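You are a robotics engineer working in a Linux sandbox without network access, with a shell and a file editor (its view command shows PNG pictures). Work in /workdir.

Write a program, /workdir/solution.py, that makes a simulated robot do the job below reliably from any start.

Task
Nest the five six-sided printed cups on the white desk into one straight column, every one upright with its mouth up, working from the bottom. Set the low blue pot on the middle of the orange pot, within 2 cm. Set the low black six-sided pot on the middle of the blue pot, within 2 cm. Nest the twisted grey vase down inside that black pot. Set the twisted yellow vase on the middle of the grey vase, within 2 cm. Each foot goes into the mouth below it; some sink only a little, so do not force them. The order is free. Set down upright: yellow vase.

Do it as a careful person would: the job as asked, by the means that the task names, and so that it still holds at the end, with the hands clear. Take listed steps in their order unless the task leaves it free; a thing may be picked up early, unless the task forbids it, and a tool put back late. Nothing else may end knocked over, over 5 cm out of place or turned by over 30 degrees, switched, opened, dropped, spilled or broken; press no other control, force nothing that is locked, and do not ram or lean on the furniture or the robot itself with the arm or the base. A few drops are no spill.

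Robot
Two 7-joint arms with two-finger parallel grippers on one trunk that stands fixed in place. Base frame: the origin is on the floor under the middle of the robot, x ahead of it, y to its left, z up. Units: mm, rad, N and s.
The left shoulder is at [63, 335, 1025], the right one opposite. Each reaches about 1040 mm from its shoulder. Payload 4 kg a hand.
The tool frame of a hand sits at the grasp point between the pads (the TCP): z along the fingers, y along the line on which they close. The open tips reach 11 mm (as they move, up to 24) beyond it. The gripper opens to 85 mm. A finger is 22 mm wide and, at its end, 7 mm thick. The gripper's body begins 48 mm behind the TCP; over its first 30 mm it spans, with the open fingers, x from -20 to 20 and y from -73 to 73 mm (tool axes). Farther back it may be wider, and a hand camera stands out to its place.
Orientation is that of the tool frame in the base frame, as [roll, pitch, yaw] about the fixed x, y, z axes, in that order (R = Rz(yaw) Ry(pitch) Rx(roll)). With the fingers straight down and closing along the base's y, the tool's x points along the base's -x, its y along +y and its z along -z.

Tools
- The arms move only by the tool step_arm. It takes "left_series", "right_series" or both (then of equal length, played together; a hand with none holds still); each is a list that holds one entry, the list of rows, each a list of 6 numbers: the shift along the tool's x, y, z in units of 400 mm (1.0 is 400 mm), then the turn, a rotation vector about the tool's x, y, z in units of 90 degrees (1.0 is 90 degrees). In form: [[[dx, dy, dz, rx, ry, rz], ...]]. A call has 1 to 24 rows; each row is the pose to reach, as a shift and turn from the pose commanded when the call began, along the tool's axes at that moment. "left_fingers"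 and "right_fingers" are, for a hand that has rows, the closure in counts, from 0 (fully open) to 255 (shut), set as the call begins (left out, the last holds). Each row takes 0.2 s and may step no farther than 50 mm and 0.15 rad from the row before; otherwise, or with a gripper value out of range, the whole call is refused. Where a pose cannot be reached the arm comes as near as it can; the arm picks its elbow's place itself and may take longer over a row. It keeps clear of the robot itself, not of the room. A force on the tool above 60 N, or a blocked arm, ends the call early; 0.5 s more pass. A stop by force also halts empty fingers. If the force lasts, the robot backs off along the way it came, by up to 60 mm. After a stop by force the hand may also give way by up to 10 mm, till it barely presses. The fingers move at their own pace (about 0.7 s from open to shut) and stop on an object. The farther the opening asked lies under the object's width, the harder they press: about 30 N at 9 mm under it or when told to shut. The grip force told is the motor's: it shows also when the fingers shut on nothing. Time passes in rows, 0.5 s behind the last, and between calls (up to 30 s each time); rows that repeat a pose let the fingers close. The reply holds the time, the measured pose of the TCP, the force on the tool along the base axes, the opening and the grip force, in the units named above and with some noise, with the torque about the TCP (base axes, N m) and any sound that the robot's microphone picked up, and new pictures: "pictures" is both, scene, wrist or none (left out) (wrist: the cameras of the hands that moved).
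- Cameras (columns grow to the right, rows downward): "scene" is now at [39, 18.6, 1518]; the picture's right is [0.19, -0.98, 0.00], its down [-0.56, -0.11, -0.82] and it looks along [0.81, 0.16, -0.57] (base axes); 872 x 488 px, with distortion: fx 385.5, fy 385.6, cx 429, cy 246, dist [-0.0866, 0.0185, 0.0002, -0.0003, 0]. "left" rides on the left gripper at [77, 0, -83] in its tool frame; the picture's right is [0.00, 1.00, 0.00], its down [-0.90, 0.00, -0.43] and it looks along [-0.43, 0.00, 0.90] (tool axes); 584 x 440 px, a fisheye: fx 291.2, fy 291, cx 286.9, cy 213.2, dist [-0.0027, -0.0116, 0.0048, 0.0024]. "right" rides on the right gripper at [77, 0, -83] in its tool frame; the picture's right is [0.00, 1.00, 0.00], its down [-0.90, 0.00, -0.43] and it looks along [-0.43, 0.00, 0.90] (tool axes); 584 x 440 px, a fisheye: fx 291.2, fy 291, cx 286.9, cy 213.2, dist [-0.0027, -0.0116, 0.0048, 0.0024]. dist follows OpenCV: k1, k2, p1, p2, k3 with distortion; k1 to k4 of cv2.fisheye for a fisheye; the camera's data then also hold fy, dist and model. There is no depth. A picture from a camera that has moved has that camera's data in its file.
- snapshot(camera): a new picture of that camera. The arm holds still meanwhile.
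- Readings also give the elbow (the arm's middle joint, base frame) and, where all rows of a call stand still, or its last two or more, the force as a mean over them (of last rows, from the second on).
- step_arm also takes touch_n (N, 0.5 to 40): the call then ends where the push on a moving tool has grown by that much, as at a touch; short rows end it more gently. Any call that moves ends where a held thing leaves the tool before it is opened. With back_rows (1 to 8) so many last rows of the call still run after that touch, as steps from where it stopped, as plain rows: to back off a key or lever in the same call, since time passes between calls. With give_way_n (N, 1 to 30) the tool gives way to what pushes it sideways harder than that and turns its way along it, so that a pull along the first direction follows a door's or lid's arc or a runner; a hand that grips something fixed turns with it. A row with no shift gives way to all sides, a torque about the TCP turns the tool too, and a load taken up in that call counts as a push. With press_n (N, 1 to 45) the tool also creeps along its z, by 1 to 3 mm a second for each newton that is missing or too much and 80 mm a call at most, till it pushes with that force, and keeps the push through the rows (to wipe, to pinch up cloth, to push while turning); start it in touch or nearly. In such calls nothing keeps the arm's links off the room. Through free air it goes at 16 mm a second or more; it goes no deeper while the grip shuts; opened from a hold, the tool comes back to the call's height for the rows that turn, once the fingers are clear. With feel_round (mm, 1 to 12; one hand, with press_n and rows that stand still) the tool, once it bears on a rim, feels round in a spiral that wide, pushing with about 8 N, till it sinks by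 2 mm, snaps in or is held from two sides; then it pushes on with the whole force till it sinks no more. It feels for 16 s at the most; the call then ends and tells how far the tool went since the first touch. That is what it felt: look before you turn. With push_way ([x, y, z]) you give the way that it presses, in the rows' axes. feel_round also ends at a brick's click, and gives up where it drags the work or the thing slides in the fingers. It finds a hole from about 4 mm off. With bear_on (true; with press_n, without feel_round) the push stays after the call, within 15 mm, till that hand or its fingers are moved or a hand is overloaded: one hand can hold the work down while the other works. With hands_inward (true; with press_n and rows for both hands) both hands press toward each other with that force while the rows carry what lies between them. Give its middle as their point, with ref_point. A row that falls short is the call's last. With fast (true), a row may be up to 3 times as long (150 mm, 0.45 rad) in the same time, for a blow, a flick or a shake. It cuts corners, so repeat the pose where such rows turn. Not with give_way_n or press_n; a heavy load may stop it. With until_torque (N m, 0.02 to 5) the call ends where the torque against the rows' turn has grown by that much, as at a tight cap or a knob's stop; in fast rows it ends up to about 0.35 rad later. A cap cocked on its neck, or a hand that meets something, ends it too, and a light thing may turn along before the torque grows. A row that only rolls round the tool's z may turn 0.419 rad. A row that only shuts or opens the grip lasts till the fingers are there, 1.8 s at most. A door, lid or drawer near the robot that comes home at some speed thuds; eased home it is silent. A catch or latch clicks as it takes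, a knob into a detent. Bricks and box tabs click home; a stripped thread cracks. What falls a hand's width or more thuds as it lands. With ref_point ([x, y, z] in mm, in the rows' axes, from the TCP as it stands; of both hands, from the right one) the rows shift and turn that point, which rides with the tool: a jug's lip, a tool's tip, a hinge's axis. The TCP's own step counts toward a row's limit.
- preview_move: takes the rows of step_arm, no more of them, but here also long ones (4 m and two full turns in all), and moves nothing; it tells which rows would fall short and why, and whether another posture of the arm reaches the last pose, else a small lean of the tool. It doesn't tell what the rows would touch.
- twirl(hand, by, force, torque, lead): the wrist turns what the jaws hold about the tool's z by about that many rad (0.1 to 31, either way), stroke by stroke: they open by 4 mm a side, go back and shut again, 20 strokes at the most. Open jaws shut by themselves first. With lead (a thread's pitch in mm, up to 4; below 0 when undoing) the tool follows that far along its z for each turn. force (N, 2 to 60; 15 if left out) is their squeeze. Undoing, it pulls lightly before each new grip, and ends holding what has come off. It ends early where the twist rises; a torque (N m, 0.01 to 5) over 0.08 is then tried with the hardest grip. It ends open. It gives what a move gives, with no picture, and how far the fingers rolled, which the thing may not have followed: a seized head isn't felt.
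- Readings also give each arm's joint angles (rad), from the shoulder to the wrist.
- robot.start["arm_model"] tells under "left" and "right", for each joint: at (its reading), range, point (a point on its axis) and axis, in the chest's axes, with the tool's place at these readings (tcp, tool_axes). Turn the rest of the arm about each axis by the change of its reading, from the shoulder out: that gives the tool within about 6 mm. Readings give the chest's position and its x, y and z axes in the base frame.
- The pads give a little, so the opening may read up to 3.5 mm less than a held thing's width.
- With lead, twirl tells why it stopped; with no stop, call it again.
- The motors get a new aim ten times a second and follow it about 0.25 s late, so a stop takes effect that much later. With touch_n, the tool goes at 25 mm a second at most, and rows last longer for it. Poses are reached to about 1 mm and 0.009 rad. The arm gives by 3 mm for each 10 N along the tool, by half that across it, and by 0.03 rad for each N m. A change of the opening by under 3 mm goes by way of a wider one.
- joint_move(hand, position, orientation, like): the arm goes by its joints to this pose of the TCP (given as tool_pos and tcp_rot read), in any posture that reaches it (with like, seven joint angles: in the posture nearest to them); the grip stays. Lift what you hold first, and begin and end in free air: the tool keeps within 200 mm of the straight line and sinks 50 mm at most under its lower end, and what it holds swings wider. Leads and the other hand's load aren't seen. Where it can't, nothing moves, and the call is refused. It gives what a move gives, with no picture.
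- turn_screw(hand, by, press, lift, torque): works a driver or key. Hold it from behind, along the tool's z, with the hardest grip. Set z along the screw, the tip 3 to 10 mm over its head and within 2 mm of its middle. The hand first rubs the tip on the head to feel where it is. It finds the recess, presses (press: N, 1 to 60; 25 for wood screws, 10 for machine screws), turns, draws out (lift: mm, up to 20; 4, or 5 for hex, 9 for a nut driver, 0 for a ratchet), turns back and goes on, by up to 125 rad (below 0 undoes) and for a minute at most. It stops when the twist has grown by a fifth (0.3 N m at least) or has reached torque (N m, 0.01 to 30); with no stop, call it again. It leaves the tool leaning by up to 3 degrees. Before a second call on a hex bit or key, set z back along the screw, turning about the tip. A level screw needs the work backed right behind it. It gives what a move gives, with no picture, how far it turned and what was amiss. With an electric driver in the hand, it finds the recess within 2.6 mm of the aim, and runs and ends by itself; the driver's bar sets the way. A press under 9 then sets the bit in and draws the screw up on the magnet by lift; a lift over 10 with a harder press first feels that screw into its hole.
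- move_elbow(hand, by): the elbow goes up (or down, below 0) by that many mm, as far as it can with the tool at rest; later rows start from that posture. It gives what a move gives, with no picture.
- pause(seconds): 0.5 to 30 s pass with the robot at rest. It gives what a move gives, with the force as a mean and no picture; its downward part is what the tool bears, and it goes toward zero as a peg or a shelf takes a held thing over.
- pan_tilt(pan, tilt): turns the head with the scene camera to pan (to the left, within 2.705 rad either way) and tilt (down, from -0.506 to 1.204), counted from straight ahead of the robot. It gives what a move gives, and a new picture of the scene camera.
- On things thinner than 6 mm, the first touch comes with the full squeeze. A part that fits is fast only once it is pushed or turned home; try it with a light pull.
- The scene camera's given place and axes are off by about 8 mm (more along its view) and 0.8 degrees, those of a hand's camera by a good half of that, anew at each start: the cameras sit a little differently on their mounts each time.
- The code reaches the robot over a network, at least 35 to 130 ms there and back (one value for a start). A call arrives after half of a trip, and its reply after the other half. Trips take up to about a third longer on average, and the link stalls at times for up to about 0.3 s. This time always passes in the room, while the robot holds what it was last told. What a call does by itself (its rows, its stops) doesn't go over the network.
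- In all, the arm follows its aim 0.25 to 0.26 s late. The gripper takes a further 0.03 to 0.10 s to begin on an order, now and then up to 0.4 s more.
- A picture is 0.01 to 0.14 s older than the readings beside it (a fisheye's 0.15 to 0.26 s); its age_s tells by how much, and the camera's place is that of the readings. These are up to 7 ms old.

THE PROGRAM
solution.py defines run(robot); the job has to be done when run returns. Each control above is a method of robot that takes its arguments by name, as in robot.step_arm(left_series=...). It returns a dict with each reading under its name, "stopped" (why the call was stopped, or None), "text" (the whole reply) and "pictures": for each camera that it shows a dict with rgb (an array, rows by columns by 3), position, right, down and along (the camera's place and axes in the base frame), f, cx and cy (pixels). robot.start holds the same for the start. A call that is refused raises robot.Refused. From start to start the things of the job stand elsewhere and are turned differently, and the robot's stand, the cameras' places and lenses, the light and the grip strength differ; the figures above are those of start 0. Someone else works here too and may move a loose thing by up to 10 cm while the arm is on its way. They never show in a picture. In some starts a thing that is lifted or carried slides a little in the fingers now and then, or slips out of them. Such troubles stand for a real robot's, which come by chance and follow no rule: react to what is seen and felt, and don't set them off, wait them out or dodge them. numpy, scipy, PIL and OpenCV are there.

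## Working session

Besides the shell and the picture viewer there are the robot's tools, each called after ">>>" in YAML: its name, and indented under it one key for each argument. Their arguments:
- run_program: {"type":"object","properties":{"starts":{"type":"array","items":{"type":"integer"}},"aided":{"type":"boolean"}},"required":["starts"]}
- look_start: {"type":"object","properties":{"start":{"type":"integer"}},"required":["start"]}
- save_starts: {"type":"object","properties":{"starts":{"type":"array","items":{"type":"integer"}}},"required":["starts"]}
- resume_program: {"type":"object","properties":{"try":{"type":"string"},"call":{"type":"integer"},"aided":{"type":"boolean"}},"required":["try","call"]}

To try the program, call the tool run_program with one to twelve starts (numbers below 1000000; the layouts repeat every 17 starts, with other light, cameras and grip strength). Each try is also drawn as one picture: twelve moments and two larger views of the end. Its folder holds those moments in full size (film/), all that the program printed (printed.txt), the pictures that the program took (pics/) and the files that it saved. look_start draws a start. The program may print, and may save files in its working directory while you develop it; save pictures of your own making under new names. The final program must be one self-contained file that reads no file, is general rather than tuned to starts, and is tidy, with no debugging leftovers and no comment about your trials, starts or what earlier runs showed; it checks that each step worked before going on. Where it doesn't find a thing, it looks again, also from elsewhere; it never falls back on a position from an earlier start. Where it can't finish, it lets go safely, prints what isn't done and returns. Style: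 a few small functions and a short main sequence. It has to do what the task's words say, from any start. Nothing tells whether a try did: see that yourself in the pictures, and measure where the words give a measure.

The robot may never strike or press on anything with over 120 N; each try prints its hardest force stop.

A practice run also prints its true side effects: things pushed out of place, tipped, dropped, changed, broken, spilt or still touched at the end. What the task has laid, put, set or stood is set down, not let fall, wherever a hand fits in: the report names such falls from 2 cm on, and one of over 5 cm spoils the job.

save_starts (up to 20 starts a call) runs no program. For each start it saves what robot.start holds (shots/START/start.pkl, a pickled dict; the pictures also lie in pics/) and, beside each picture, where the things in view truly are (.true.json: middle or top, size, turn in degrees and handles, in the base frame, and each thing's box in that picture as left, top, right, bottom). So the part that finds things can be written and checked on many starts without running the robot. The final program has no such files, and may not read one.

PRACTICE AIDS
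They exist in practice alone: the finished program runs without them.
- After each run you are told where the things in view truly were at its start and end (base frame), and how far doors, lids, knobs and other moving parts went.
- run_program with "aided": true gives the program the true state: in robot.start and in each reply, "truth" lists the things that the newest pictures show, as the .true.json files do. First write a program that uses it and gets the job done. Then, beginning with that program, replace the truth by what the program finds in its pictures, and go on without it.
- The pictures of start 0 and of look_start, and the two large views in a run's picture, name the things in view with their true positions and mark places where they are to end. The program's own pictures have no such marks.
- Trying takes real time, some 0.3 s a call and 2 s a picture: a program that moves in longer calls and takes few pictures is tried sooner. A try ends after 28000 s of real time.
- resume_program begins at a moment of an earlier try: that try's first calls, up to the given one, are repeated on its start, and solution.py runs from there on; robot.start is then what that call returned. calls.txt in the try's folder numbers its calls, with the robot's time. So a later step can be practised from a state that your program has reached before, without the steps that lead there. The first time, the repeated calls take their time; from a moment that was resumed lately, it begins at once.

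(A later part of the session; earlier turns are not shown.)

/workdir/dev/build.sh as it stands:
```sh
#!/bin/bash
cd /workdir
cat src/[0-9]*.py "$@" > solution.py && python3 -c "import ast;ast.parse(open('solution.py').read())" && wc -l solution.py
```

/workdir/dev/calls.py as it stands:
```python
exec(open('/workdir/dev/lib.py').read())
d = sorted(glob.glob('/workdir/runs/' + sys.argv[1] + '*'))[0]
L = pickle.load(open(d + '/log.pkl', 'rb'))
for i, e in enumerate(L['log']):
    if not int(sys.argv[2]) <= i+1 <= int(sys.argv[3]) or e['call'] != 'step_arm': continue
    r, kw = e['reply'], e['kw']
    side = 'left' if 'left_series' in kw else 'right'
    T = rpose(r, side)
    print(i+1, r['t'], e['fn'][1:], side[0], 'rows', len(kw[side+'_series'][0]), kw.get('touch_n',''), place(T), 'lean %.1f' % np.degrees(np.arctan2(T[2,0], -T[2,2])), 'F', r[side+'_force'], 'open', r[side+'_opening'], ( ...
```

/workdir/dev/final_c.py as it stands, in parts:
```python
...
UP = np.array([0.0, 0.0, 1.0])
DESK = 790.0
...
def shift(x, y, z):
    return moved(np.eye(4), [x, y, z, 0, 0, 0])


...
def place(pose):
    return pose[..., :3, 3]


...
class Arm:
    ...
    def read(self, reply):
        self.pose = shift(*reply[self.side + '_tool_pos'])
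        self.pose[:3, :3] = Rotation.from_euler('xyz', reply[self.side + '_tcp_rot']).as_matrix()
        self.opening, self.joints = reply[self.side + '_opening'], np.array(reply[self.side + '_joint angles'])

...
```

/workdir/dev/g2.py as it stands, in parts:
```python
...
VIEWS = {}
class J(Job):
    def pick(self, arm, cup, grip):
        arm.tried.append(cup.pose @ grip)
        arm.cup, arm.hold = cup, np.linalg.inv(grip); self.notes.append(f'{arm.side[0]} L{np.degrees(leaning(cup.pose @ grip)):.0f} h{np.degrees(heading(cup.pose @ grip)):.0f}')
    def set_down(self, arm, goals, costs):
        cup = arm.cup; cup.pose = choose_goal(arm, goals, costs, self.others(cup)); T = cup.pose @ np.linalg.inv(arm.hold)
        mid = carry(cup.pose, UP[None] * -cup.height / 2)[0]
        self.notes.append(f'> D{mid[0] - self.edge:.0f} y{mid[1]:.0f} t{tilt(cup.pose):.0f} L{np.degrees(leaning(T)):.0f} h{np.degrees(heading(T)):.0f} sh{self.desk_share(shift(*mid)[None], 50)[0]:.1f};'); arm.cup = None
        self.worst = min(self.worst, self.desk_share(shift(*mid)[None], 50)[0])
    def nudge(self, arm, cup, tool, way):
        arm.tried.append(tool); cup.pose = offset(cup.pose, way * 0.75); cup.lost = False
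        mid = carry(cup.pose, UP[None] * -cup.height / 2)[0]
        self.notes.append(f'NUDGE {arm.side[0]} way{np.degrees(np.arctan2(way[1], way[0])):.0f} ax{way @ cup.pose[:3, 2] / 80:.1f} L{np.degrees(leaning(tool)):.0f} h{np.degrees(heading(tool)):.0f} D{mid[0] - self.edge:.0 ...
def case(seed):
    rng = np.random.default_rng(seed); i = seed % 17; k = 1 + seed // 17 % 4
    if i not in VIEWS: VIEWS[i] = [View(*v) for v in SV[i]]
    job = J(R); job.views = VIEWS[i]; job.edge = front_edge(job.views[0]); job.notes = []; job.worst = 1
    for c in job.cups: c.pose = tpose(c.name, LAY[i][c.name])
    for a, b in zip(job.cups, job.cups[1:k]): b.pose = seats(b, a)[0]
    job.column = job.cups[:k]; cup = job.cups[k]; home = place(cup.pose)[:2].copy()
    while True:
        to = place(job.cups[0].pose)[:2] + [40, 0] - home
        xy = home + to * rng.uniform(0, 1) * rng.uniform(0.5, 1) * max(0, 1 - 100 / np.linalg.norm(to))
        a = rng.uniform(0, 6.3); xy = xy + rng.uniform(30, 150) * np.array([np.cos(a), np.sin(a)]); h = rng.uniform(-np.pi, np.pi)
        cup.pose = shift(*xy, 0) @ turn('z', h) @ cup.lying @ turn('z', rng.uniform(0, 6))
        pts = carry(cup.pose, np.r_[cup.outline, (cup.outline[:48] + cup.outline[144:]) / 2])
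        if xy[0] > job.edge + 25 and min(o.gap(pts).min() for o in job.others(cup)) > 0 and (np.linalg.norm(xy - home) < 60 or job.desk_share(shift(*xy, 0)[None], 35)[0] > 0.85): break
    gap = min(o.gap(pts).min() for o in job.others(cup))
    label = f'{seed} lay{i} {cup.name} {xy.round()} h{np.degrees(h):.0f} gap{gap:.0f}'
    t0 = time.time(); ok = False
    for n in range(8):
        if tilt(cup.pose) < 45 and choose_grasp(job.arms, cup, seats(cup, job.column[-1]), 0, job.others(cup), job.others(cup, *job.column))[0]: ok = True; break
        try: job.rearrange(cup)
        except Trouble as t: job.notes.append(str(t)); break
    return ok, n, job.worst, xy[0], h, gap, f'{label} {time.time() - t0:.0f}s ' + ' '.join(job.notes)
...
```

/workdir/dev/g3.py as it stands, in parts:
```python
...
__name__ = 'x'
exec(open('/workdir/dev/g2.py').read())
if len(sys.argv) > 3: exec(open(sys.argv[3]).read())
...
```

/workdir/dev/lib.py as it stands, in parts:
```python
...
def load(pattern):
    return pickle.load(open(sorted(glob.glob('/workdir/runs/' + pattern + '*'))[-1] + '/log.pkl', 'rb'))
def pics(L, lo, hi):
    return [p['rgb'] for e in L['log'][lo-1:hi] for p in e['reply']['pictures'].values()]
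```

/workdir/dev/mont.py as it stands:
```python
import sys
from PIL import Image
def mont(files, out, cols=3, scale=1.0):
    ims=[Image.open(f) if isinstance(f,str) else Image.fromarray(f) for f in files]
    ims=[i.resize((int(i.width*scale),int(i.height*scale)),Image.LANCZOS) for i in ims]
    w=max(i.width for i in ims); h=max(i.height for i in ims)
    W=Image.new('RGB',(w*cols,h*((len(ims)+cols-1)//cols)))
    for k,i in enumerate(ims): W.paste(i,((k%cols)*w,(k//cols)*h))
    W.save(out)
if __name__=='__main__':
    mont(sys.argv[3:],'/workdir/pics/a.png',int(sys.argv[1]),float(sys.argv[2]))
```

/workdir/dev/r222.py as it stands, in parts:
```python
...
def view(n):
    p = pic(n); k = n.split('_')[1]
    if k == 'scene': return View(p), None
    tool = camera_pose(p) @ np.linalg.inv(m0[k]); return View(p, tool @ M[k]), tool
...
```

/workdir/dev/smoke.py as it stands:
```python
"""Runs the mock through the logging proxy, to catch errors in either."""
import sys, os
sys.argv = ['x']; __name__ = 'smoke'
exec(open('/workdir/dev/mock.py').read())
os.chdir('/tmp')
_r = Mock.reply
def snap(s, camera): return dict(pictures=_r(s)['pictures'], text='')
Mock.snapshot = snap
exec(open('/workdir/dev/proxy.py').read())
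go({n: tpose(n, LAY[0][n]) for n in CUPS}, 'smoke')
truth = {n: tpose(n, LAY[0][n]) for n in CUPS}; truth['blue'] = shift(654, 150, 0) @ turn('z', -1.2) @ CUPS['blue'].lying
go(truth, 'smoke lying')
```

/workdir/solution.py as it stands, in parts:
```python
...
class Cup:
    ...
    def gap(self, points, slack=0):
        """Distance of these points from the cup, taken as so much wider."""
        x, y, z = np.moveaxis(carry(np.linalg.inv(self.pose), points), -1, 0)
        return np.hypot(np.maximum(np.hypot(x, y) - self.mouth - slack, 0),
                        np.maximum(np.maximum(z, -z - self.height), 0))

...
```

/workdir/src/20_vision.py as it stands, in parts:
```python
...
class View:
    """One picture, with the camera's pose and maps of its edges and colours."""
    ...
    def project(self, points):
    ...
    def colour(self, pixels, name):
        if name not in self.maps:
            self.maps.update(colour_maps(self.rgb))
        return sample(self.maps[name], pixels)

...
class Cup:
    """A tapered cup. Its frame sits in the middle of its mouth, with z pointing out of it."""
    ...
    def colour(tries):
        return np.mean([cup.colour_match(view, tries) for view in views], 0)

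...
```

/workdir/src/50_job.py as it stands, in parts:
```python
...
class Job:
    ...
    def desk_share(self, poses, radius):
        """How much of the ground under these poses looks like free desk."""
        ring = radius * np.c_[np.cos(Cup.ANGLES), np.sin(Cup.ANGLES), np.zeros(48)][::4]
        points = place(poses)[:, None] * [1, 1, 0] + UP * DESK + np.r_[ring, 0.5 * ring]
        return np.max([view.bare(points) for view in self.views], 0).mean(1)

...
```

View /workdir/pics/a.png

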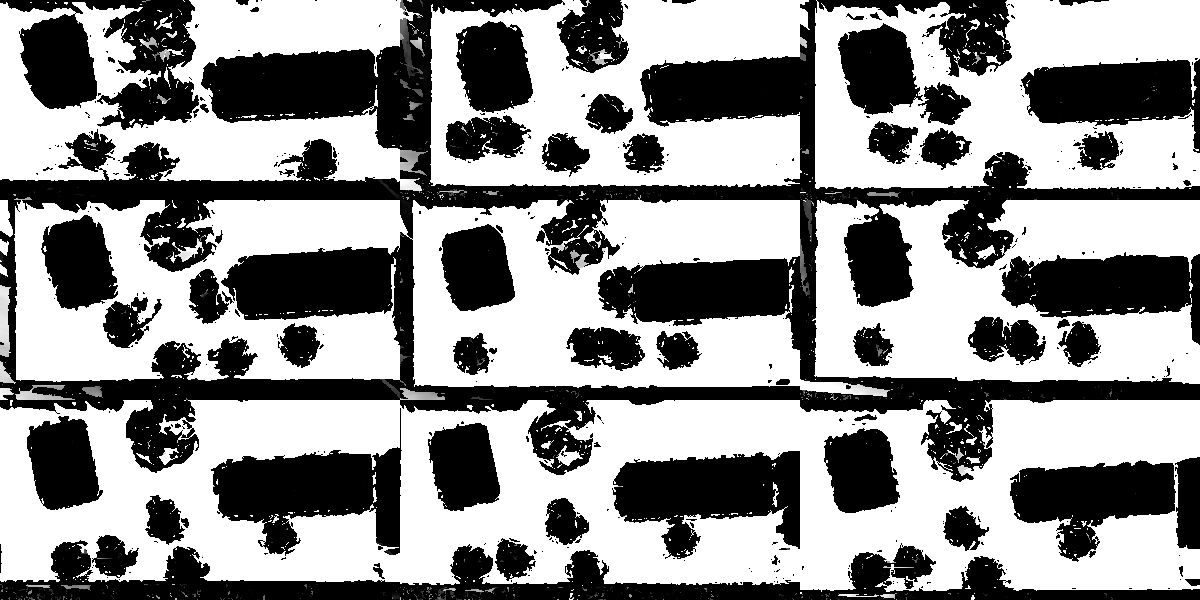

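```bash
cd /workdir && python3 - <<'E'
from dev.sub import sub
sub('dev/g2.py', ("class J(Job):\n", '''class J(Job):
    def white(self, poses, radius):
        ring = radius * np.c_[np.cos(Cup.ANGLES), np.sin(Cup.ANGLES), np.zeros(48)][::4]
        points = place(poses)[:, None] * [1, 1, 0] + UP * DESK + np.r_[ring, 0.5 * ring]
        return np.max([view.colour(view.project(points), 'desk') for view in self.views], 0).mean(1)
'''), ("job.desk_share(shift(*xy, 0)[None], 35)", "job.white(shift(*xy, 0)[None], 35)"))
sub('dev/g3.py', ("job.desk_share(shift(*xy, 0)[None], 35)", "job.white(shift(*xy, 0)[None], 35)"))
E
pkill -f dev/g3.py; timeout 200 python3 dev/g3.py 204 0; timeout 200 python3 dev/g3.py 2 2; timeout 200 python3 dev/g2.py 204 20; python3 - <<'E'
import pickle, re, numpy as np
out = pickle.load(open('/tmp/g2.pkl', 'rb'))
D = [int(d) for o in out for d in re.findall(r'> D(\d+)', o[-1])]; print(np.unique(D, return_counts=True))
E
```

```text
ok 2 of 2 steps [0 0 2] {'blue': 0, 'orange': 0, 'black': 0, 'grey': 0, 'yellow': 0} 518: True 604: True nudges 1
True 0 lay8 blue [ 738. -190.] at31 h-83 gap-2 1s NUDGE r way102 ax-1.0 L5 h30 D129 sh0.8; r L-6 h-78 > D115 y40 t0 L75 h30 sh1.0;
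(array([ 75, 115, 155, 195, 235, 275, 315]), array([ 66, 140,  27,   6,   4,   6,   1]))
```

```bash
cd /workdir; pkill -f 'dev/g[23].py'; python3 - <<'E'
from dev.sub import sub
for f in ('dev/g2.py', 'dev/g3.py'):
    sub(f, ("    if i not in VIEWS: VIEWS[i] = [View(*v) for v in SV[i]]", "    if i not in VIEWS: VIEWS.clear(); VIEWS[i] = [View(*v) for v in SV[i]]"))
E
time timeout 270 python3 dev/g3.py 204 0; time timeout 270 python3 dev/g2.py 204 20; python3 - <<'E'
import pickle, re, numpy as np
out = pickle.load(open('/tmp/g2.pkl', 'rb'))
D = [int(d) for o in out for d in re.findall(r'> D(\d+)', o[-1])]; print(np.unique(D, return_counts=True))
E
```

```text
ok 176 of 204 steps [ 0 60 93 11 10  2] {'blue': 4, 'orange': 0, 'black': 12, 'grey': 6, 'yellow': 6} 518: True 604: True nudges 40
ok 202 of 204 steps [  0 141  56   5] poor spots 0
16 lay16 blue [744.   8.] h22 gap0 0s l L35 h6 > D315 y160 t0 L35 h-10 sh0.9; the blue cup is out of reach
52 lay1 yellow [831. -99.] h18 gap24 0s the yellow cup is out of reach
(array([ 75, 115, 155, 195, 235, 275, 315]), array([ 60, 159,  23,   8,   4,   9,   2]))
real	0m48.950s
user	1m30.159s
sys	0m4.982s

real	0m47.215s
user	1m26.613s
sys	0m5.650s
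```

```bash
cd /workdir && python3 dev/ev.py 044_start535 | sed -n 8,42p | cut -c1-170; python3 dev/ev.py 044_start534 | awk '$1>=150 && $1<=175' | cut -c1-170; python3 dev/ev.py 044_start533 | awk '$1>=66 && $1<=140' | cut -c1-170; python3 dev/slips.py 044 | cut -c1-220
```

```text
25 62.5 check orange s0.94 d[-0.6 -2.3  1. ] tilt0.7 err [-0.6  1.   1.3] tt0
27 65.1 check orange s0.93 d[ 0.  -0.6  0.1] tilt0.7 err [-0.6  0.4  1.4] tt0
29 68.9 check orange s0.91 d[-0.1 -0.5 -0.3] tilt0.7 err [-0.7 -0.1  1.1] tt0
32 72.7 see_held orange s0.89 d[ 0.1 -0.6  0.1] tilt0.7 err [-1.1 -0.1  1.4] tt0
33 75.4 trouble the right arm stopped: stopped in row 8 (right hand): the held thing left the tool; the commanded pose is now the measured one
38 82.3 survey col 0 ora[755, -282, 845] blu[800, -77, 845] bla[726, -371, 827]t82 gre[778, 246, 868] yel[853, 129, 896]
42 93.5 hunt orange s0.93 d[-32.9  66.3  14.7] tilt0.0 err [0.4 1.  0.4] tt0
45 105.1 check blue s0.97 d[-2.  -4.7 -0.4] tilt0.6 err [-0.2  0.6 -0. ] tt0
47 107.7 check blue s0.95 d[-0.2 -0.3  0.8] tilt0.6 err [-0.3  0.3  0.8] tt0
49 111.5 check blue s0.93 d[-0.6 -0.3  0.8] tilt0.6 err [-0.9 -0.1  1.6] tt0
52 115.0 see_held blue s0.91 d[ 0.3 -1.1 -0.7] tilt0.6 err [-0.1  0.2  0.8] tt0
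54 118.6 see_held blue s0.94 d[ 0. -0.  0.] tilt0.2 err [-1.2  0.6  0.4] tt1
54 118.6 bring orange s0.93 d[-0.4 -1.1  0. ] tilt0.0 err [-0.1 -0.1  0.4] tt0
56 121.7 see_held blue s0.96 d[ 0.8 -0.3  1. ] tilt12.3 err [-0.8  0.8  0.4] tt12
59 128.6 see_held blue s0.96 d[ 0.6 -0.4  2.2] tilt3.9 err [-0.9  0.6  0.2] tt3
59 128.6 INSERT blue FAILED rel44 left sunk 0.9 off [-0.  -0.8] F[0.0, -0.4, 1.2] touch
61 132.1 see_held blue s0.97 d[-0. -0.  0.] tilt0.4 err [-0.3  1.1  0.5] tt1
61 132.1 bring orange s0.92 d[ 2.   0.6 -0. ] tilt0.0 err [-0.1  0.5  0.4] tt0
63 135.5 see_held blue s0.96 d[-1.3  1.2  4.6] tilt13.3 err [-0.8  0.5  0.1] tt13
66 142.5 see_held blue s0.89 d[-1.3  1.9  5.9] tilt0.6 err [-1.1  0.5  1. ] tt1
66 142.5 INSERT blue FAILED rel45 left sunk -0.9 off [-0.7  3. ] F[-0.1, -0.6, -0.1] touch
66 142.5 trouble the blue cup does not go into the orange one
71 153.4 release blue s0.97 d[-0.2 -0.1 -0. ] tilt0.5 err [0.2 1.  1.1] tt0
75 159.9 survey col 1 ora[724, -216, 845] blu[696, -40, 845] bla[726, -371, 827]t82 gre[778, 246, 868] yel[853, 129, 896]
77 168.3 check blue s0.92 d[-0.4 -0.1 -0. ] tilt0.8 err [-0.4  1.3  1. ] tt0
79 170.9 check blue s0.91 d[-0.3 -0.9  0.4] tilt0.7 err [-0.7  0.4  1.4] tt0
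81 174.5 check blue s0.89 d[ 0.1 -0.7  0.4] tilt0.8 err [-0.6 -0.3  1.8] tt0
84 178.2 see_held blue s0.84 d[-0.6  2.1 -0.4] tilt0.6 err [-0.3 -0.3  0.8] tt0
86 181.8 see_held blue s0.88 d[ 0. -0.  0.] tilt0.1 err [-0.9  0.   1.4] tt1
86 181.8 bring orange s0.98 d[0.1 0.6 0. ] tilt0.0 err [-0.   0.1  0.4] tt0
88 184.8 see_held blue s0.82 d[-0.5 -0.  -0.1] tilt12.7 err [-0.9  0.   1.1] tt12
91 192.2 see_held blue s0.85 d[0.  0.  0.1] tilt0.2 err [-0.5 -0.   1.5] tt1
91 192.2 INSERT blue rel45 right sunk 8.6 off [-0.4 -0.1] F[0.0, 0.9, 1.3] touch
94 195.7 release blue s0.88 d[ 0.4  0.5 -0.2] tilt0.3 err [-0.2  0.6  1.3] tt1
98 201.2 survey col 2 ora[723, -213, 845] blu[724, -215, 891] bla[726, -371, 827]t82 gre[778, 246, 868] yel[853, 129, 896]
150 306.8 release grey s0.88 d[-0.2 -0.7  0.7] tilt0.5 err [-0.9 -0.1  1.2] tt1
154 313.0 survey col 4 ora[780, -99, 846] blu[780, -99, 890] bla[780, -99, 935] gre[779, -101, 961] yel[774, 155, 896]
156 319.8 check yellow s0.85 d[ 0.2 -3.5 -0. ] tilt0.2 err [-1.6 -0.7 -0. ] tt0
158 322.1 check yellow s0.89 d[-16.2  -2.    0.9] tilt0.2 err [43.2  1.3  0.8] tt0
158 322.1 trouble the yellow cup has moved
162 328.7 survey col 4 ora[780, -99, 846] blu[780, -99, 890] bla[780, -99, 935] gre[779, -101, 961] yel[758, 149, 897]
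164 335.0 check yellow s0.91 d[-52.9  -1.5   0.3] tilt0.7 err [-0.5  1.6  1.1] tt0
164 335.0 trouble the yellow cup has moved
168 341.1 survey col 4 ora[780, -99, 846] blu[780, -99, 890] bla[780, -99, 935] gre[779, -101, 961] yel[706, 148, 897]
170 347.5 check yellow s0.86 d[-0.4 -0.4 -0.2] tilt0.9 err [-1.3  1.3  0.9] tt0
172 349.8 check yellow s0.91 d[ 0.3 -0.9  0.7] tilt0.9 err [-0.9  0.3  1.6] tt0
174 353.3 check yellow s0.92 d[ 0.3 -0.5 -0.2] tilt0.8 err [-0.5 -0.3  1.4] tt0
67 168.2 release black s0.85 d[-0.4 -0.1  0. ] tilt0.3 err [-1.5 -0.4  2. ] tt0
71 173.2 survey col 1 ora[731, -63, 845] blu[748, -138, 828]t82 bla[725, -400, 846] gre[781, 279, 868] yel[843, 108, 896]
71 173.2 NUDGE blue right [ 741. -163.  820.] [80.  3.  0.] axis -0.9 lean 25 head 40
81 201.4 survey col 1 ora[731, -63, 845] blu[804, -136, 828]t82 bla[725, -400, 846] gre[781, 279, 868] yel[843, 108, 896]
85 210.2 hunt blue s0.81 d[-19.5   6.   -2.4] tilt82.6 err [-3.1 -0.4  1. ] tt82
86 216.8 NUDGE blue right [ 774. -191.  820.] [60. 53.  0.] axis -1.0 lean 25 head 10
96 240.8 survey col 1 ora[731, -63, 845] blu[827, -93, 828]t83 bla[725, -400, 846] gre[781, 279, 868] yel[843, 108, 896]
100 251.0 hunt blue s0.86 d[-8.6 -4.8 -4.6] tilt81.8 err [-2.3 -0.4 -1.5] tt82
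103 261.5 check blue s0.86 d[ 0.7  0.1 -0. ] tilt81.8 err [-1.6 -0.2 -1.5] tt82
105 264.5 check blue s0.95 d[-0.3 -0.3  0.9] tilt82.1 err [-1.9 -0.4 -0.6] tt82
106 268.1 trouble the hand touched something on its way down to the blue cup
110 274.1 survey col 1 ora[731, -63, 845] blu[818, -98, 826]t82 bla[725, -400, 846] gre[781, 279, 868] yel[843, 108, 896]
112 282.6 check blue s0.87 d[ 0.   1.  -0.7] tilt81.9 err [-1.9  0.4 -1.3] tt82
114 285.7 check blue s0.95 d[-0.2 -0.6  0.6] tilt82.0 err [-2.  -0.1 -0.6] tt82
115 289.2 trouble the hand touched something on its way down to the blue cup
119 295.3 survey col 1 ora[731, -63, 845] blu[818, -98, 826]t82 bla[725, -400, 846] gre[781, 279, 868] yel[843, 108, 896]
121 303.6 check blue s0.83 d[-0.   0.5 -0.3] tilt81.9 err [-2.   0.2 -1. ] tt82
123 306.1 check blue s0.95 d[0.5 0.  0.3] tilt82.0 err [-1.5  0.4 -0.6] tt82
125 309.8 check blue s0.96 d[ 0.1 -0.3  0.8] tilt81.7 err [-1.4 -0.1  0.1] tt82
128 313.2 see_held blue s0.86 d[ 0. -0.  0.] tilt81.6 err [-1.4 -0.7  0.2] tt82
133 325.1 release blue s0.95 d[-0.5 -0.6 -1. ] tilt81.9 err [-0.3 -1.2 -0.6] tt82
137 330.6 survey col 1 ora[731, -63, 845] blu[725, -267, 826]t82 bla[725, -400, 846] gre[781, 279, 868] yel[843, 108, 896]
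139 340.0 check blue s0.83 d[ 1.2  3.3 -0.7] tilt82.9 err [ 0.9  2.1 -0.8] tt82
044_start531 208 grey move row 1/15 from [671. 241. 906.] at [671. 241. 906.] foot 48 v [0. 0. 4.] tilt 7 -> [667.0, 175.0, 818.0] tilt 84 d [ -4. -66.]
044_start531 249 grey move row 13/13 from [752. 282. 907.] at [ 764.  157. 1028.] foot 170 v [0. 0. 0.] tilt 0 -> [837.0, 162.0, 818.0] tilt 84 d [73.  5.]
044_start535 33 orange move row 8/19 from [ 661. -199.  878.] at [ 741. -277.  926.] foot 91 v [  0. -86.  53.] tilt 1 -> [722.0, -217.0, 817.0] tilt 0 d [-19.  60.]
044_start535 113 black move row 6/16 from [ 711. -370.  862.] at [ 738. -391.  870.] foot 36 v [  0. -46.   7.] tilt 82 -> [679.0, -363.0, 817.0] tilt 0 d [-58.  28.]
044_start535 157 grey move row 11/19 from [774. 246. 907.] at [743.  77. 927.] foot 69 v [  -5. -107.   -0.] tilt 1 -> [792.0, 157.0, 829.0] tilt 0 d [49. 80.]
044_start535 210 yellow move row 18/18 from [847. 129. 926.] at [ 732.  -84. 1074.] foot 188 v [0. 0. 0.] tilt 0 -> [814.0, -10.0, 818.0] tilt 86 d [82. 74.]
044_start535 267 yellow move row 22/23 from [737. 361. 926.] at [ 741.  -43. 1072.] foot 186 v [0. 0. 0.] tilt 0 -> [734.0, 43.0, 843.0] tilt 0 d [-7. 86.]
```

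```bash
cd /workdir && python3 dev/calls.py 044_start535 53 70 | cut -c1-220; python3 dev/ev.py 0 insert 2>/dev/null | grep -E "==|INSERT" | awk '/==/{r=$2} /INSERT/{n++} /FAILED/{print r, $0; f++} END{print n, f}' | tail -22 | cut -c1-170; python3 - <<'E'
exec(open('/workdir/dev/lib.py').read())
L = load('044_start535'); mont([p for i in (54, 56, 59, 61, 63, 66) for p in pics(L, i, i)], '/workdir/pics/a.png', 3, 0.75)
E
```

```text
53 118.6 ['play', 'move'] l rows 9  [ 749.2 -108.3  907.2] lean 34.7 F [0.3, 0.0, -0.7] open 73.8 
55 121.7 ['play', 'move'] l rows 9  [ 718.3 -215.9  910.8] lean 47.2 F [0.6, 0.0, -1.5] open 73.1 
57 126.8 ['play', '<genexpr>'] l rows 19 4 [ 721.  -217.2  886.1] lean 35.1 F [-0.7, -0.3, 2.0] open 73.0 
58 128.6 ['play', '<genexpr>'] l rows 12 3 [ 720.5 -217.   885.9] lean 35.2 F [0.0, -0.4, 1.2] open 73.0 stopped in row 6 (left hand): the force on the tool changed 
60 132.1 ['play', 'move'] l rows 9  [ 747.  -101.2  904.3] lean 34.5 F [-0.3, -0.7, -0.2] open 73.0 
62 135.5 ['play', 'move'] l rows 9  [ 722.  -215.4  907.5] lean 46.9 F [-0.1, -0.1, 0.1] open 71.9 
64 140.9 ['play', '<genexpr>'] l rows 20 4 [ 722.1 -217.   878.2] lean 34.1 F [1.0, -0.1, -0.2] open 71.9 
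65 142.5 ['play', '<genexpr>'] l rows 12 3 [ 722.3 -216.3  877.1] lean 33.6 F [-0.1, -0.6, -0.1] open 71.9 stopped in row 5 (left hand): the force on the tool changed 
67 145.9 ['play', 'move'] l rows 11  [691.9 -42.1 871. ] lean 34.2 F [0.2, 0.0, -0.8] open 71.9 
68 150.3 ['play', '<genexpr>'] l rows 24 3 [693.9 -41.5 822.2] lean 34.2 F [0.3, 0.6, 0.6] open 71.9 stopped in row 19 (left hand): the force on the tool changed
69 151.7 ['play', 'fingers'] l rows 3  [692.6 -41.5 822.1] lean 34.2 F [-0.1, -0.4, 0.4] open 85.5 
70 153.4 ['play', 'move'] l rows 5  [694.  -42.4 873. ] lean 34.2 F [-0.4, -0.1, -0.4] open 85.5 
 
```

View /workdir/pics/a.png

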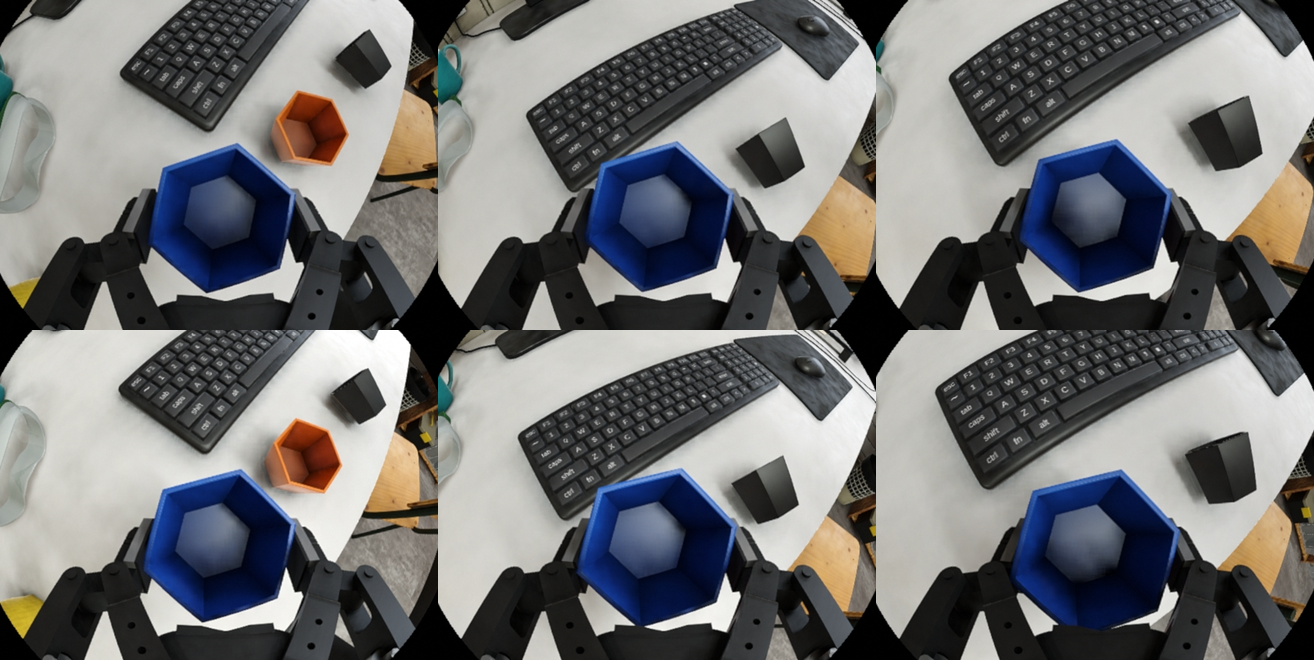

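```bash
cd /workdir && dev/build.sh && awk 'length > 120' solution.py; python3 -m pyflakes solution.py 2>&1 | head; python3 dev/smoke.py | tail -3; timeout 200 python3 dev/mock.py plain 17 | grep -c OK; timeout 300 python3 dev/mock.py lying 24 | cut -c1-70 | grep -v " OK "; dev/build.sh; cp solution.py dev/final_d.py; rm -rf dev/src_d; cp -r src dev/src_d; diff dev/final_c.py solution.py
```

```text
977 solution.py
python3.13: No module named pyflakes
smoke  OK 53 st703 2s  4
smoke lying  OK 70 st703 3s l:blu t81 L-6>t0 L75 5
17
977 solution.py
93a94,98
>     def bare(self, points):
>         """How much these points look like bare desk: white, and without edges."""
>         pixels = self.project(points)
>         return self.colour(pixels, 'desk') * (np.linalg.norm(self.edges(pixels, 1.5), axis=-1) < 0.12)
> 
133c138
<             'grey': plain * within(value, 0.1, 0.8, 0.1),
---
>             'grey': plain * within(value, 0.1, 0.9, 0.1),
507,509c512,517
< HAND = np.array([(0, 48, 4, 14), (0, -48, 4, 14), (0, 55, -22, 16), (0, -55, -22, 16), (0, 52, -58, 24),
<                  (0, -52, -58, 24), (0, 0, -75, 30), (0, 42, -88, 24), (0, -42, -88, 24), (0, 0, -115, 45),
<                  (0, 0, -170, 50), (0, 0, -235, 60), (0, 0, -310, 70), (77, 0, -95, 35)], float)
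---
> FINGER = np.array([(5, 46, 5, 7.5), (-5, 46, 5, 7.5), (5, 46, -8, 8), (-5, 46, -8, 8), (5, 48, -22, 10),
>                    (-5, 48, -22, 10), (0, 55, -40, 18), (0, 52, -58, 24)])
> FINGERS = np.r_[FINGER, FINGER * [1, -1, 1, 1]]
> BODY = np.array([(0, 0, -75, 30), (0, 42, -88, 24), (0, -42, -88, 24), (0, 0, -115, 45), (0, 0, -170, 50),
>                  (0, 0, -235, 60), (0, 0, -310, 70), (77, 0, -95, 35)])
> HAND = np.r_[FINGERS, BODY]
531c539
<     balls = np.r_[HAND[:6], [[*place(arm.hold), arm.cup.mouth]]]
---
>     balls = np.r_[FINGERS + [0, 0, 0, 4], [[*place(arm.hold), arm.cup.mouth]]]
553c561
<     fits = (half_width < 43) & (room(cup.pose @ grips, [cup], HAND[6:]) > 2)
---
>     fits = (half_width < 43) & (room(cup.pose @ grips, [cup], BODY) > 2)
572a581,604
> def choose_stroke(arms, cup, others, desk_share):
>     """The arm, its tool's pose with one fingertip behind the cup, and the way that slides the cup into the open."""
>     body, (grips, grip_costs) = carry(cup.pose, cup.outline), grips_on(cup)
>     middle = shift(*body.mean(0)[:2], DESK + 26)
>     best = np.inf, None, None, None
>     for way in (turn('z', np.arctan2(cup.pose[1, 2], cup.pose[0, 2])) @ TURNS)[:, :3, 0]:
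>         gaps = [min(other.gap(body + far * way, -15).min() for other in others) for far in (0, 15, 30, 45, 60)]
>         along = (body - place(middle)) @ way
>         bare = desk_share(offset(middle, way * (along.max() + 40))[None], 30)[0]
>         if min(gaps) < min(gaps[0], 20) - 4 or bare < 0.7:
>             continue
>         grasps = offset(cup.pose, 60 * way) @ grips
>         cost = min(100, *(np.min(grip_costs + burden(arm, grasps, others)) for arm in arms)) - 20 * bare
>         cost -= 10 * (way @ cup.pose[:3, 2]) ** 2                # pushed endwise, a lying cup does not roll
>         behind = offset(middle, way * (along.min() - 18))
>         tools = np.concatenate([behind @ WAYS @ shift(0, side, -4) for side in (46, -46)])
>         tools = tools[room(tools, [cup]) > 3]
>         for arm in arms:
>             costs = cost + np.max([burden(arm, shift(*far * way) @ tools, others) for far in (0, 25, 50, 80)], 0)
>             if costs.min(initial=np.inf) < best[0]:
>                 best = costs.min(), arm, tools[costs.argmin()], 80 * way
>     return best[1:]
> 
> 
711c743
<         return np.max([view.colour(view.project(points), 'desk') for view in self.views], 0).mean(1)
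---
>         return np.max([view.bare(points) for view in self.views], 0).mean(1)
845a878,887
>     def nudge(self, arm, cup, tool, way):
>         """Lower one fingertip behind the cup, push it along the desk, and draw back."""
>         arm.tried.append(tool)
>         self.travel(arm, offset(tool, UP * 80))
>         if not arm.feel([tool], 5, 4):
>             arm.feel([offset(tool, way)], 3, 4)
>             arm.move(tool, step=15)
>             cup.pose = offset(cup.pose, 0.7 * way)
>         arm.move(offset(arm.aim, UP * 80), step=15)
> 
887c929
<         """Set the cup down where it is easier to take, or else make room by moving a loose cup next to it."""
---
>         """Set the cup down where it is easier to take; else move a loose cup next to it; else nudge it free."""
895a938,940
>         arm, tool, way = choose_stroke(self.arms, cup, self.others(cup), self.desk_share)
>         if arm:
>             return self.nudge(arm, cup, tool, way)
```

```bash
cd /workdir && python3 - <<'E'
from dev.sub import sub
sub('src/40_plan.py',
('''        gaps = [min(other.gap(body + far * way, -15).min() for other in others) for far in (0, 15, 30, 45, 60)]
''','''        slid = np.linspace(body, body + 60 * way, 5)
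        gaps = np.min([np.full(5, 20)] + [other.gap(slid, -15).min(1) for other in others], 0)
'''),
("if min(gaps) < min(gaps[0], 20) - 4 or bare < 0.7:", "if gaps.min() < gaps[0] - 4 or bare < 0.7:"))
E
timeout 270 python3 dev/g3.py 204 0; dev/build.sh; awk 'length > 120' solution.py; python3 dev/smoke.py | tail -2; dev/build.sh; cp solution.py dev/final_d.py; rm -rf dev/src_d; cp -r src dev/src_d; grep -cE "pickle|open\(|PROXY|truth" solution.py
```

```text
ok 176 of 204 steps [ 0 60 93 11 10  2] {'blue': 4, 'orange': 0, 'black': 12, 'grey': 6, 'yellow': 6} 518: True 604: True nudges 40
978 solution.py
smoke  OK 53 st703 2s  4
smoke lying  OK 70 st703 3s l:blu t81 L-6>t0 L75 5
978 solution.py
0
```

>>> run_program:
  starts: [610,611,612,613,614,615,616,617,618]

```text
start 610: the program ran to its end; ended at 298 s after 148 calls; force stops 0; side effects: none; picture: runs/045_start610/film.png
truly, at the start (base frame, mm): printed pot middle [770.0, -31.0, 817.0], turned -3.0 degrees; printed pot middle [627.0, -90.0, 817.0], turned -68.0 degrees; printed pot middle [625.0, -257.0, 817.0], turned -172.0 degrees; printed vase middle [670.0, 263.0, 829.0], turned -72.0 degrees; printed vase middle [710.0, 113.0, 843.0], turned 134.0 degrees
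truly, at the end (base frame, mm): printed pot middle [627.0, -91.0, 862.0], turned -22.0 degrees; printed pot middle [626.0, -91.0, 817.0], turned -67.0 degrees; printed pot middle [627.0, -92.0, 906.0], turned -157.0 degrees; printed vase middle [627.0, -92.0, 921.0], turned -110.0 degrees; printed vase middle [627.0, -92.0, 999.0], turned 154.0 degrees
the blue cup has moved
the left arm stopped: stopped in row 12 (left hand): the held thing left the tool; the commanded pose is now the measured one
the right arm stopped: it fell short

start 611: the program ran to its end; ended at 219 s after 108 calls; force stops 0; side effects: none; picture: runs/045_start611/film.png
truly, at the start (base frame, mm): printed pot middle [661.0, 36.0, 817.0], turned 130.0 degrees; printed pot middle [783.0, -55.0, 817.0], turned -152.0 degrees; printed pot middle [745.0, -264.0, 817.0], turned -92.0 degrees; printed vase middle [768.0, 271.0, 829.0], turned -99.0 degrees; printed vase middle [815.0, 59.0, 843.0], turned -168.0 degrees
truly, at the end (base frame, mm): printed pot middle [783.0, -55.0, 862.0], turned 163.0 degrees; printed pot middle [783.0, -55.0, 817.0], turned -152.0 degrees; printed pot middle [784.0, -55.0, 906.0], turned -62.0 degrees; printed vase middle [784.0, -55.0, 921.0], turned -75.0 degrees; printed vase middle [785.0, -55.0, 997.0], turned -156.0 degrees
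the blue cup has moved

start 612: the program ran to its end; ended at 234 s after 115 calls; force stops 0; side effects: none; picture: runs/045_start612/film.png
truly, at the start (base frame, mm): printed pot middle [650.0, 21.0, 817.0], turned 30.0 degrees; printed pot middle [794.0, -74.0, 817.0], turned -33.0 degrees; printed pot middle [674.0, -270.0, 817.0], turned 1.0 degrees; printed vase middle [735.0, 294.0, 829.0], turned 18.0 degrees; printed vase middle [783.0, 83.0, 843.0], turned 21.0 degrees
truly, at the end (base frame, mm): printed pot middle [796.0, -76.0, 862.0], turned -17.0 degrees; printed pot middle [795.0, -75.0, 817.0], turned -32.0 degrees; printed pot middle [796.0, -77.0, 906.0], turned 58.0 degrees; printed vase middle [796.0, -77.0, 921.0], turned 45.0 degrees; printed vase middle [796.0, -78.0, 998.0], turned 7.0 degrees
the blue cup has moved

start 613: the program ran to its end; ended at 198 s after 101 calls; force stops 0; side effects: none; picture: runs/045_start613/film.png
truly, at the start (base frame, mm): printed pot middle [850.0, 9.0, 817.0], turned -86.0 degrees; printed pot middle [741.0, -180.0, 817.0], turned -51.0 degrees; printed pot middle [711.0, -331.0, 817.0], turned 61.0 degrees; printed vase middle [728.0, 275.0, 829.0], turned 46.0 degrees; printed vase middle [872.0, -84.0, 843.0], turned -2.0 degrees
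truly, at the end (base frame, mm): printed pot middle [743.0, -176.0, 862.0], turned -94.0 degrees; printed pot middle [743.0, -177.0, 817.0], turned -49.0 degrees; printed pot middle [744.0, -176.0, 906.0], turned 71.0 degrees; printed vase middle [744.0, -176.0, 921.0], turned -65.0 degrees; printed vase middle [744.0, -176.0, 998.0], turned 3.0 degrees

start 614: the program ran to its end; ended at 214 s after 114 calls; force stops 0; side effects: none; picture: runs/045_start614/film.png
truly, at the start (base frame, mm): printed pot middle [787.0, -26.0, 817.0], turned -98.0 degrees; printed pot middle [650.0, -60.0, 817.0], turned -121.0 degrees; printed pot middle [704.0, -319.0, 817.0], turned -88.0 degrees; printed vase middle [660.0, 228.0, 829.0], turned 19.0 degrees; printed vase middle [852.0, 85.0, 843.0], turned 16.0 degrees
truly, at the end (base frame, mm): printed pot middle [651.0, -59.0, 862.0], turned -106.0 degrees; printed pot middle [650.0, -59.0, 817.0], turned -121.0 degrees; printed pot middle [651.0, -59.0, 906.0], turned -61.0 degrees; printed vase middle [651.0, -59.0, 921.0], turned -14.0 degrees; printed vase middle [651.0, -59.0, 999.0], turned -51.0 degrees
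the yellow cup has moved
the yellow cup has moved

start 615: the program ran to its end; ended at 184 s after 101 calls; force stops 0; side effects: none; picture: runs/045_start615/film.png
truly, at the start (base frame, mm): printed pot middle [599.0, 346.0, 817.0], turned -62.0 degrees; printed pot middle [586.0, 5.0, 817.0], turned 20.0 degrees; printed pot middle [682.0, -278.0, 817.0], turned 144.0 degrees; printed vase middle [616.0, 213.0, 829.0], turned 32.0 degrees; printed vase middle [714.0, 59.0, 843.0], turned -102.0 degrees
truly, at the end (base frame, mm): printed pot middle [586.0, 6.0, 862.0], turned -85.0 degrees; printed pot middle [586.0, 6.0, 817.0], turned 20.0 degrees; printed pot middle [587.0, 6.0, 906.0], turned 170.0 degrees; printed vase middle [588.0, 6.0, 921.0], turned 6.0 degrees; printed vase middle [588.0, 5.0, 997.0], turned -105.0 degrees

start 616: the program ran to its end; ended at 216 s after 114 calls; force stops 0; side effects: none; picture: runs/045_start616/film.png
truly, at the start (base frame, mm): printed pot middle [715.0, -10.0, 817.0], turned 169.0 degrees; printed pot middle [703.0, -113.0, 817.0], turned 80.0 degrees; printed pot middle [698.0, -285.0, 817.0], turned 35.0 degrees; printed vase middle [683.0, 328.0, 829.0], turned -69.0 degrees; printed vase middle [864.0, -103.0, 843.0], turned 80.0 degrees
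truly, at the end (base frame, mm): printed pot middle [704.0, -114.0, 862.0], turned -174.0 degrees; printed pot middle [703.0, -114.0, 817.0], turned 81.0 degrees; printed pot middle [705.0, -115.0, 906.0], turned 50.0 degrees; printed vase middle [705.0, -115.0, 921.0], turned -83.0 degrees; printed vase middle [705.0, -115.0, 997.0], turned 75.0 degrees
the black cup has moved
the black cup has moved

start 617: the program ran to its end; ended at 185 s after 100 calls; force stops 0; side effects: none; picture: runs/045_start617/film.png
truly, at the start (base frame, mm): printed pot middle [670.0, 228.0, 817.0], turned 41.0 degrees; printed pot middle [648.0, 5.0, 817.0], turned 154.0 degrees; printed pot middle [652.0, -413.0, 817.0], turned -147.0 degrees; printed vase middle [674.0, 398.0, 829.0], turned 103.0 degrees; printed vase middle [834.0, -4.0, 843.0], turned 50.0 degrees
truly, at the end (base frame, mm): printed pot middle [648.0, 5.0, 862.0], turned 21.0 degrees; printed pot middle [648.0, 5.0, 817.0], turned 156.0 degrees; printed pot middle [649.0, 4.0, 906.0], turned -114.0 degrees; printed vase middle [649.0, 4.0, 921.0], turned 83.0 degrees; printed vase middle [649.0, 4.0, 998.0], turned 45.0 degrees

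start 618: the program ran to its end; ended at 245 s after 117 calls; force stops 0; side effects: none; picture: runs/045_start618/film.png
truly, at the start (base frame, mm): printed pot middle [701.0, 135.0, 817.0], turned 79.0 degrees; printed pot middle [890.0, -13.0, 817.0], turned -77.0 degrees; printed pot middle [714.0, -262.0, 817.0], turned -140.0 degrees; printed vase middle [783.0, 277.0, 829.0], turned 35.0 degrees; printed vase middle [846.0, 105.0, 843.0], turned 52.0 degrees
truly, at the end (base frame, mm): printed pot middle [891.0, -12.0, 862.0], turned 118.0 degrees; printed pot middle [891.0, -12.0, 817.0], turned -77.0 degrees; printed pot middle [891.0, -11.0, 906.0], turned -47.0 degrees; printed vase middle [891.0, -11.0, 921.0], turned -32.0 degrees; printed vase middle [891.0, -11.0, 997.0], turned 98.0 degrees
```

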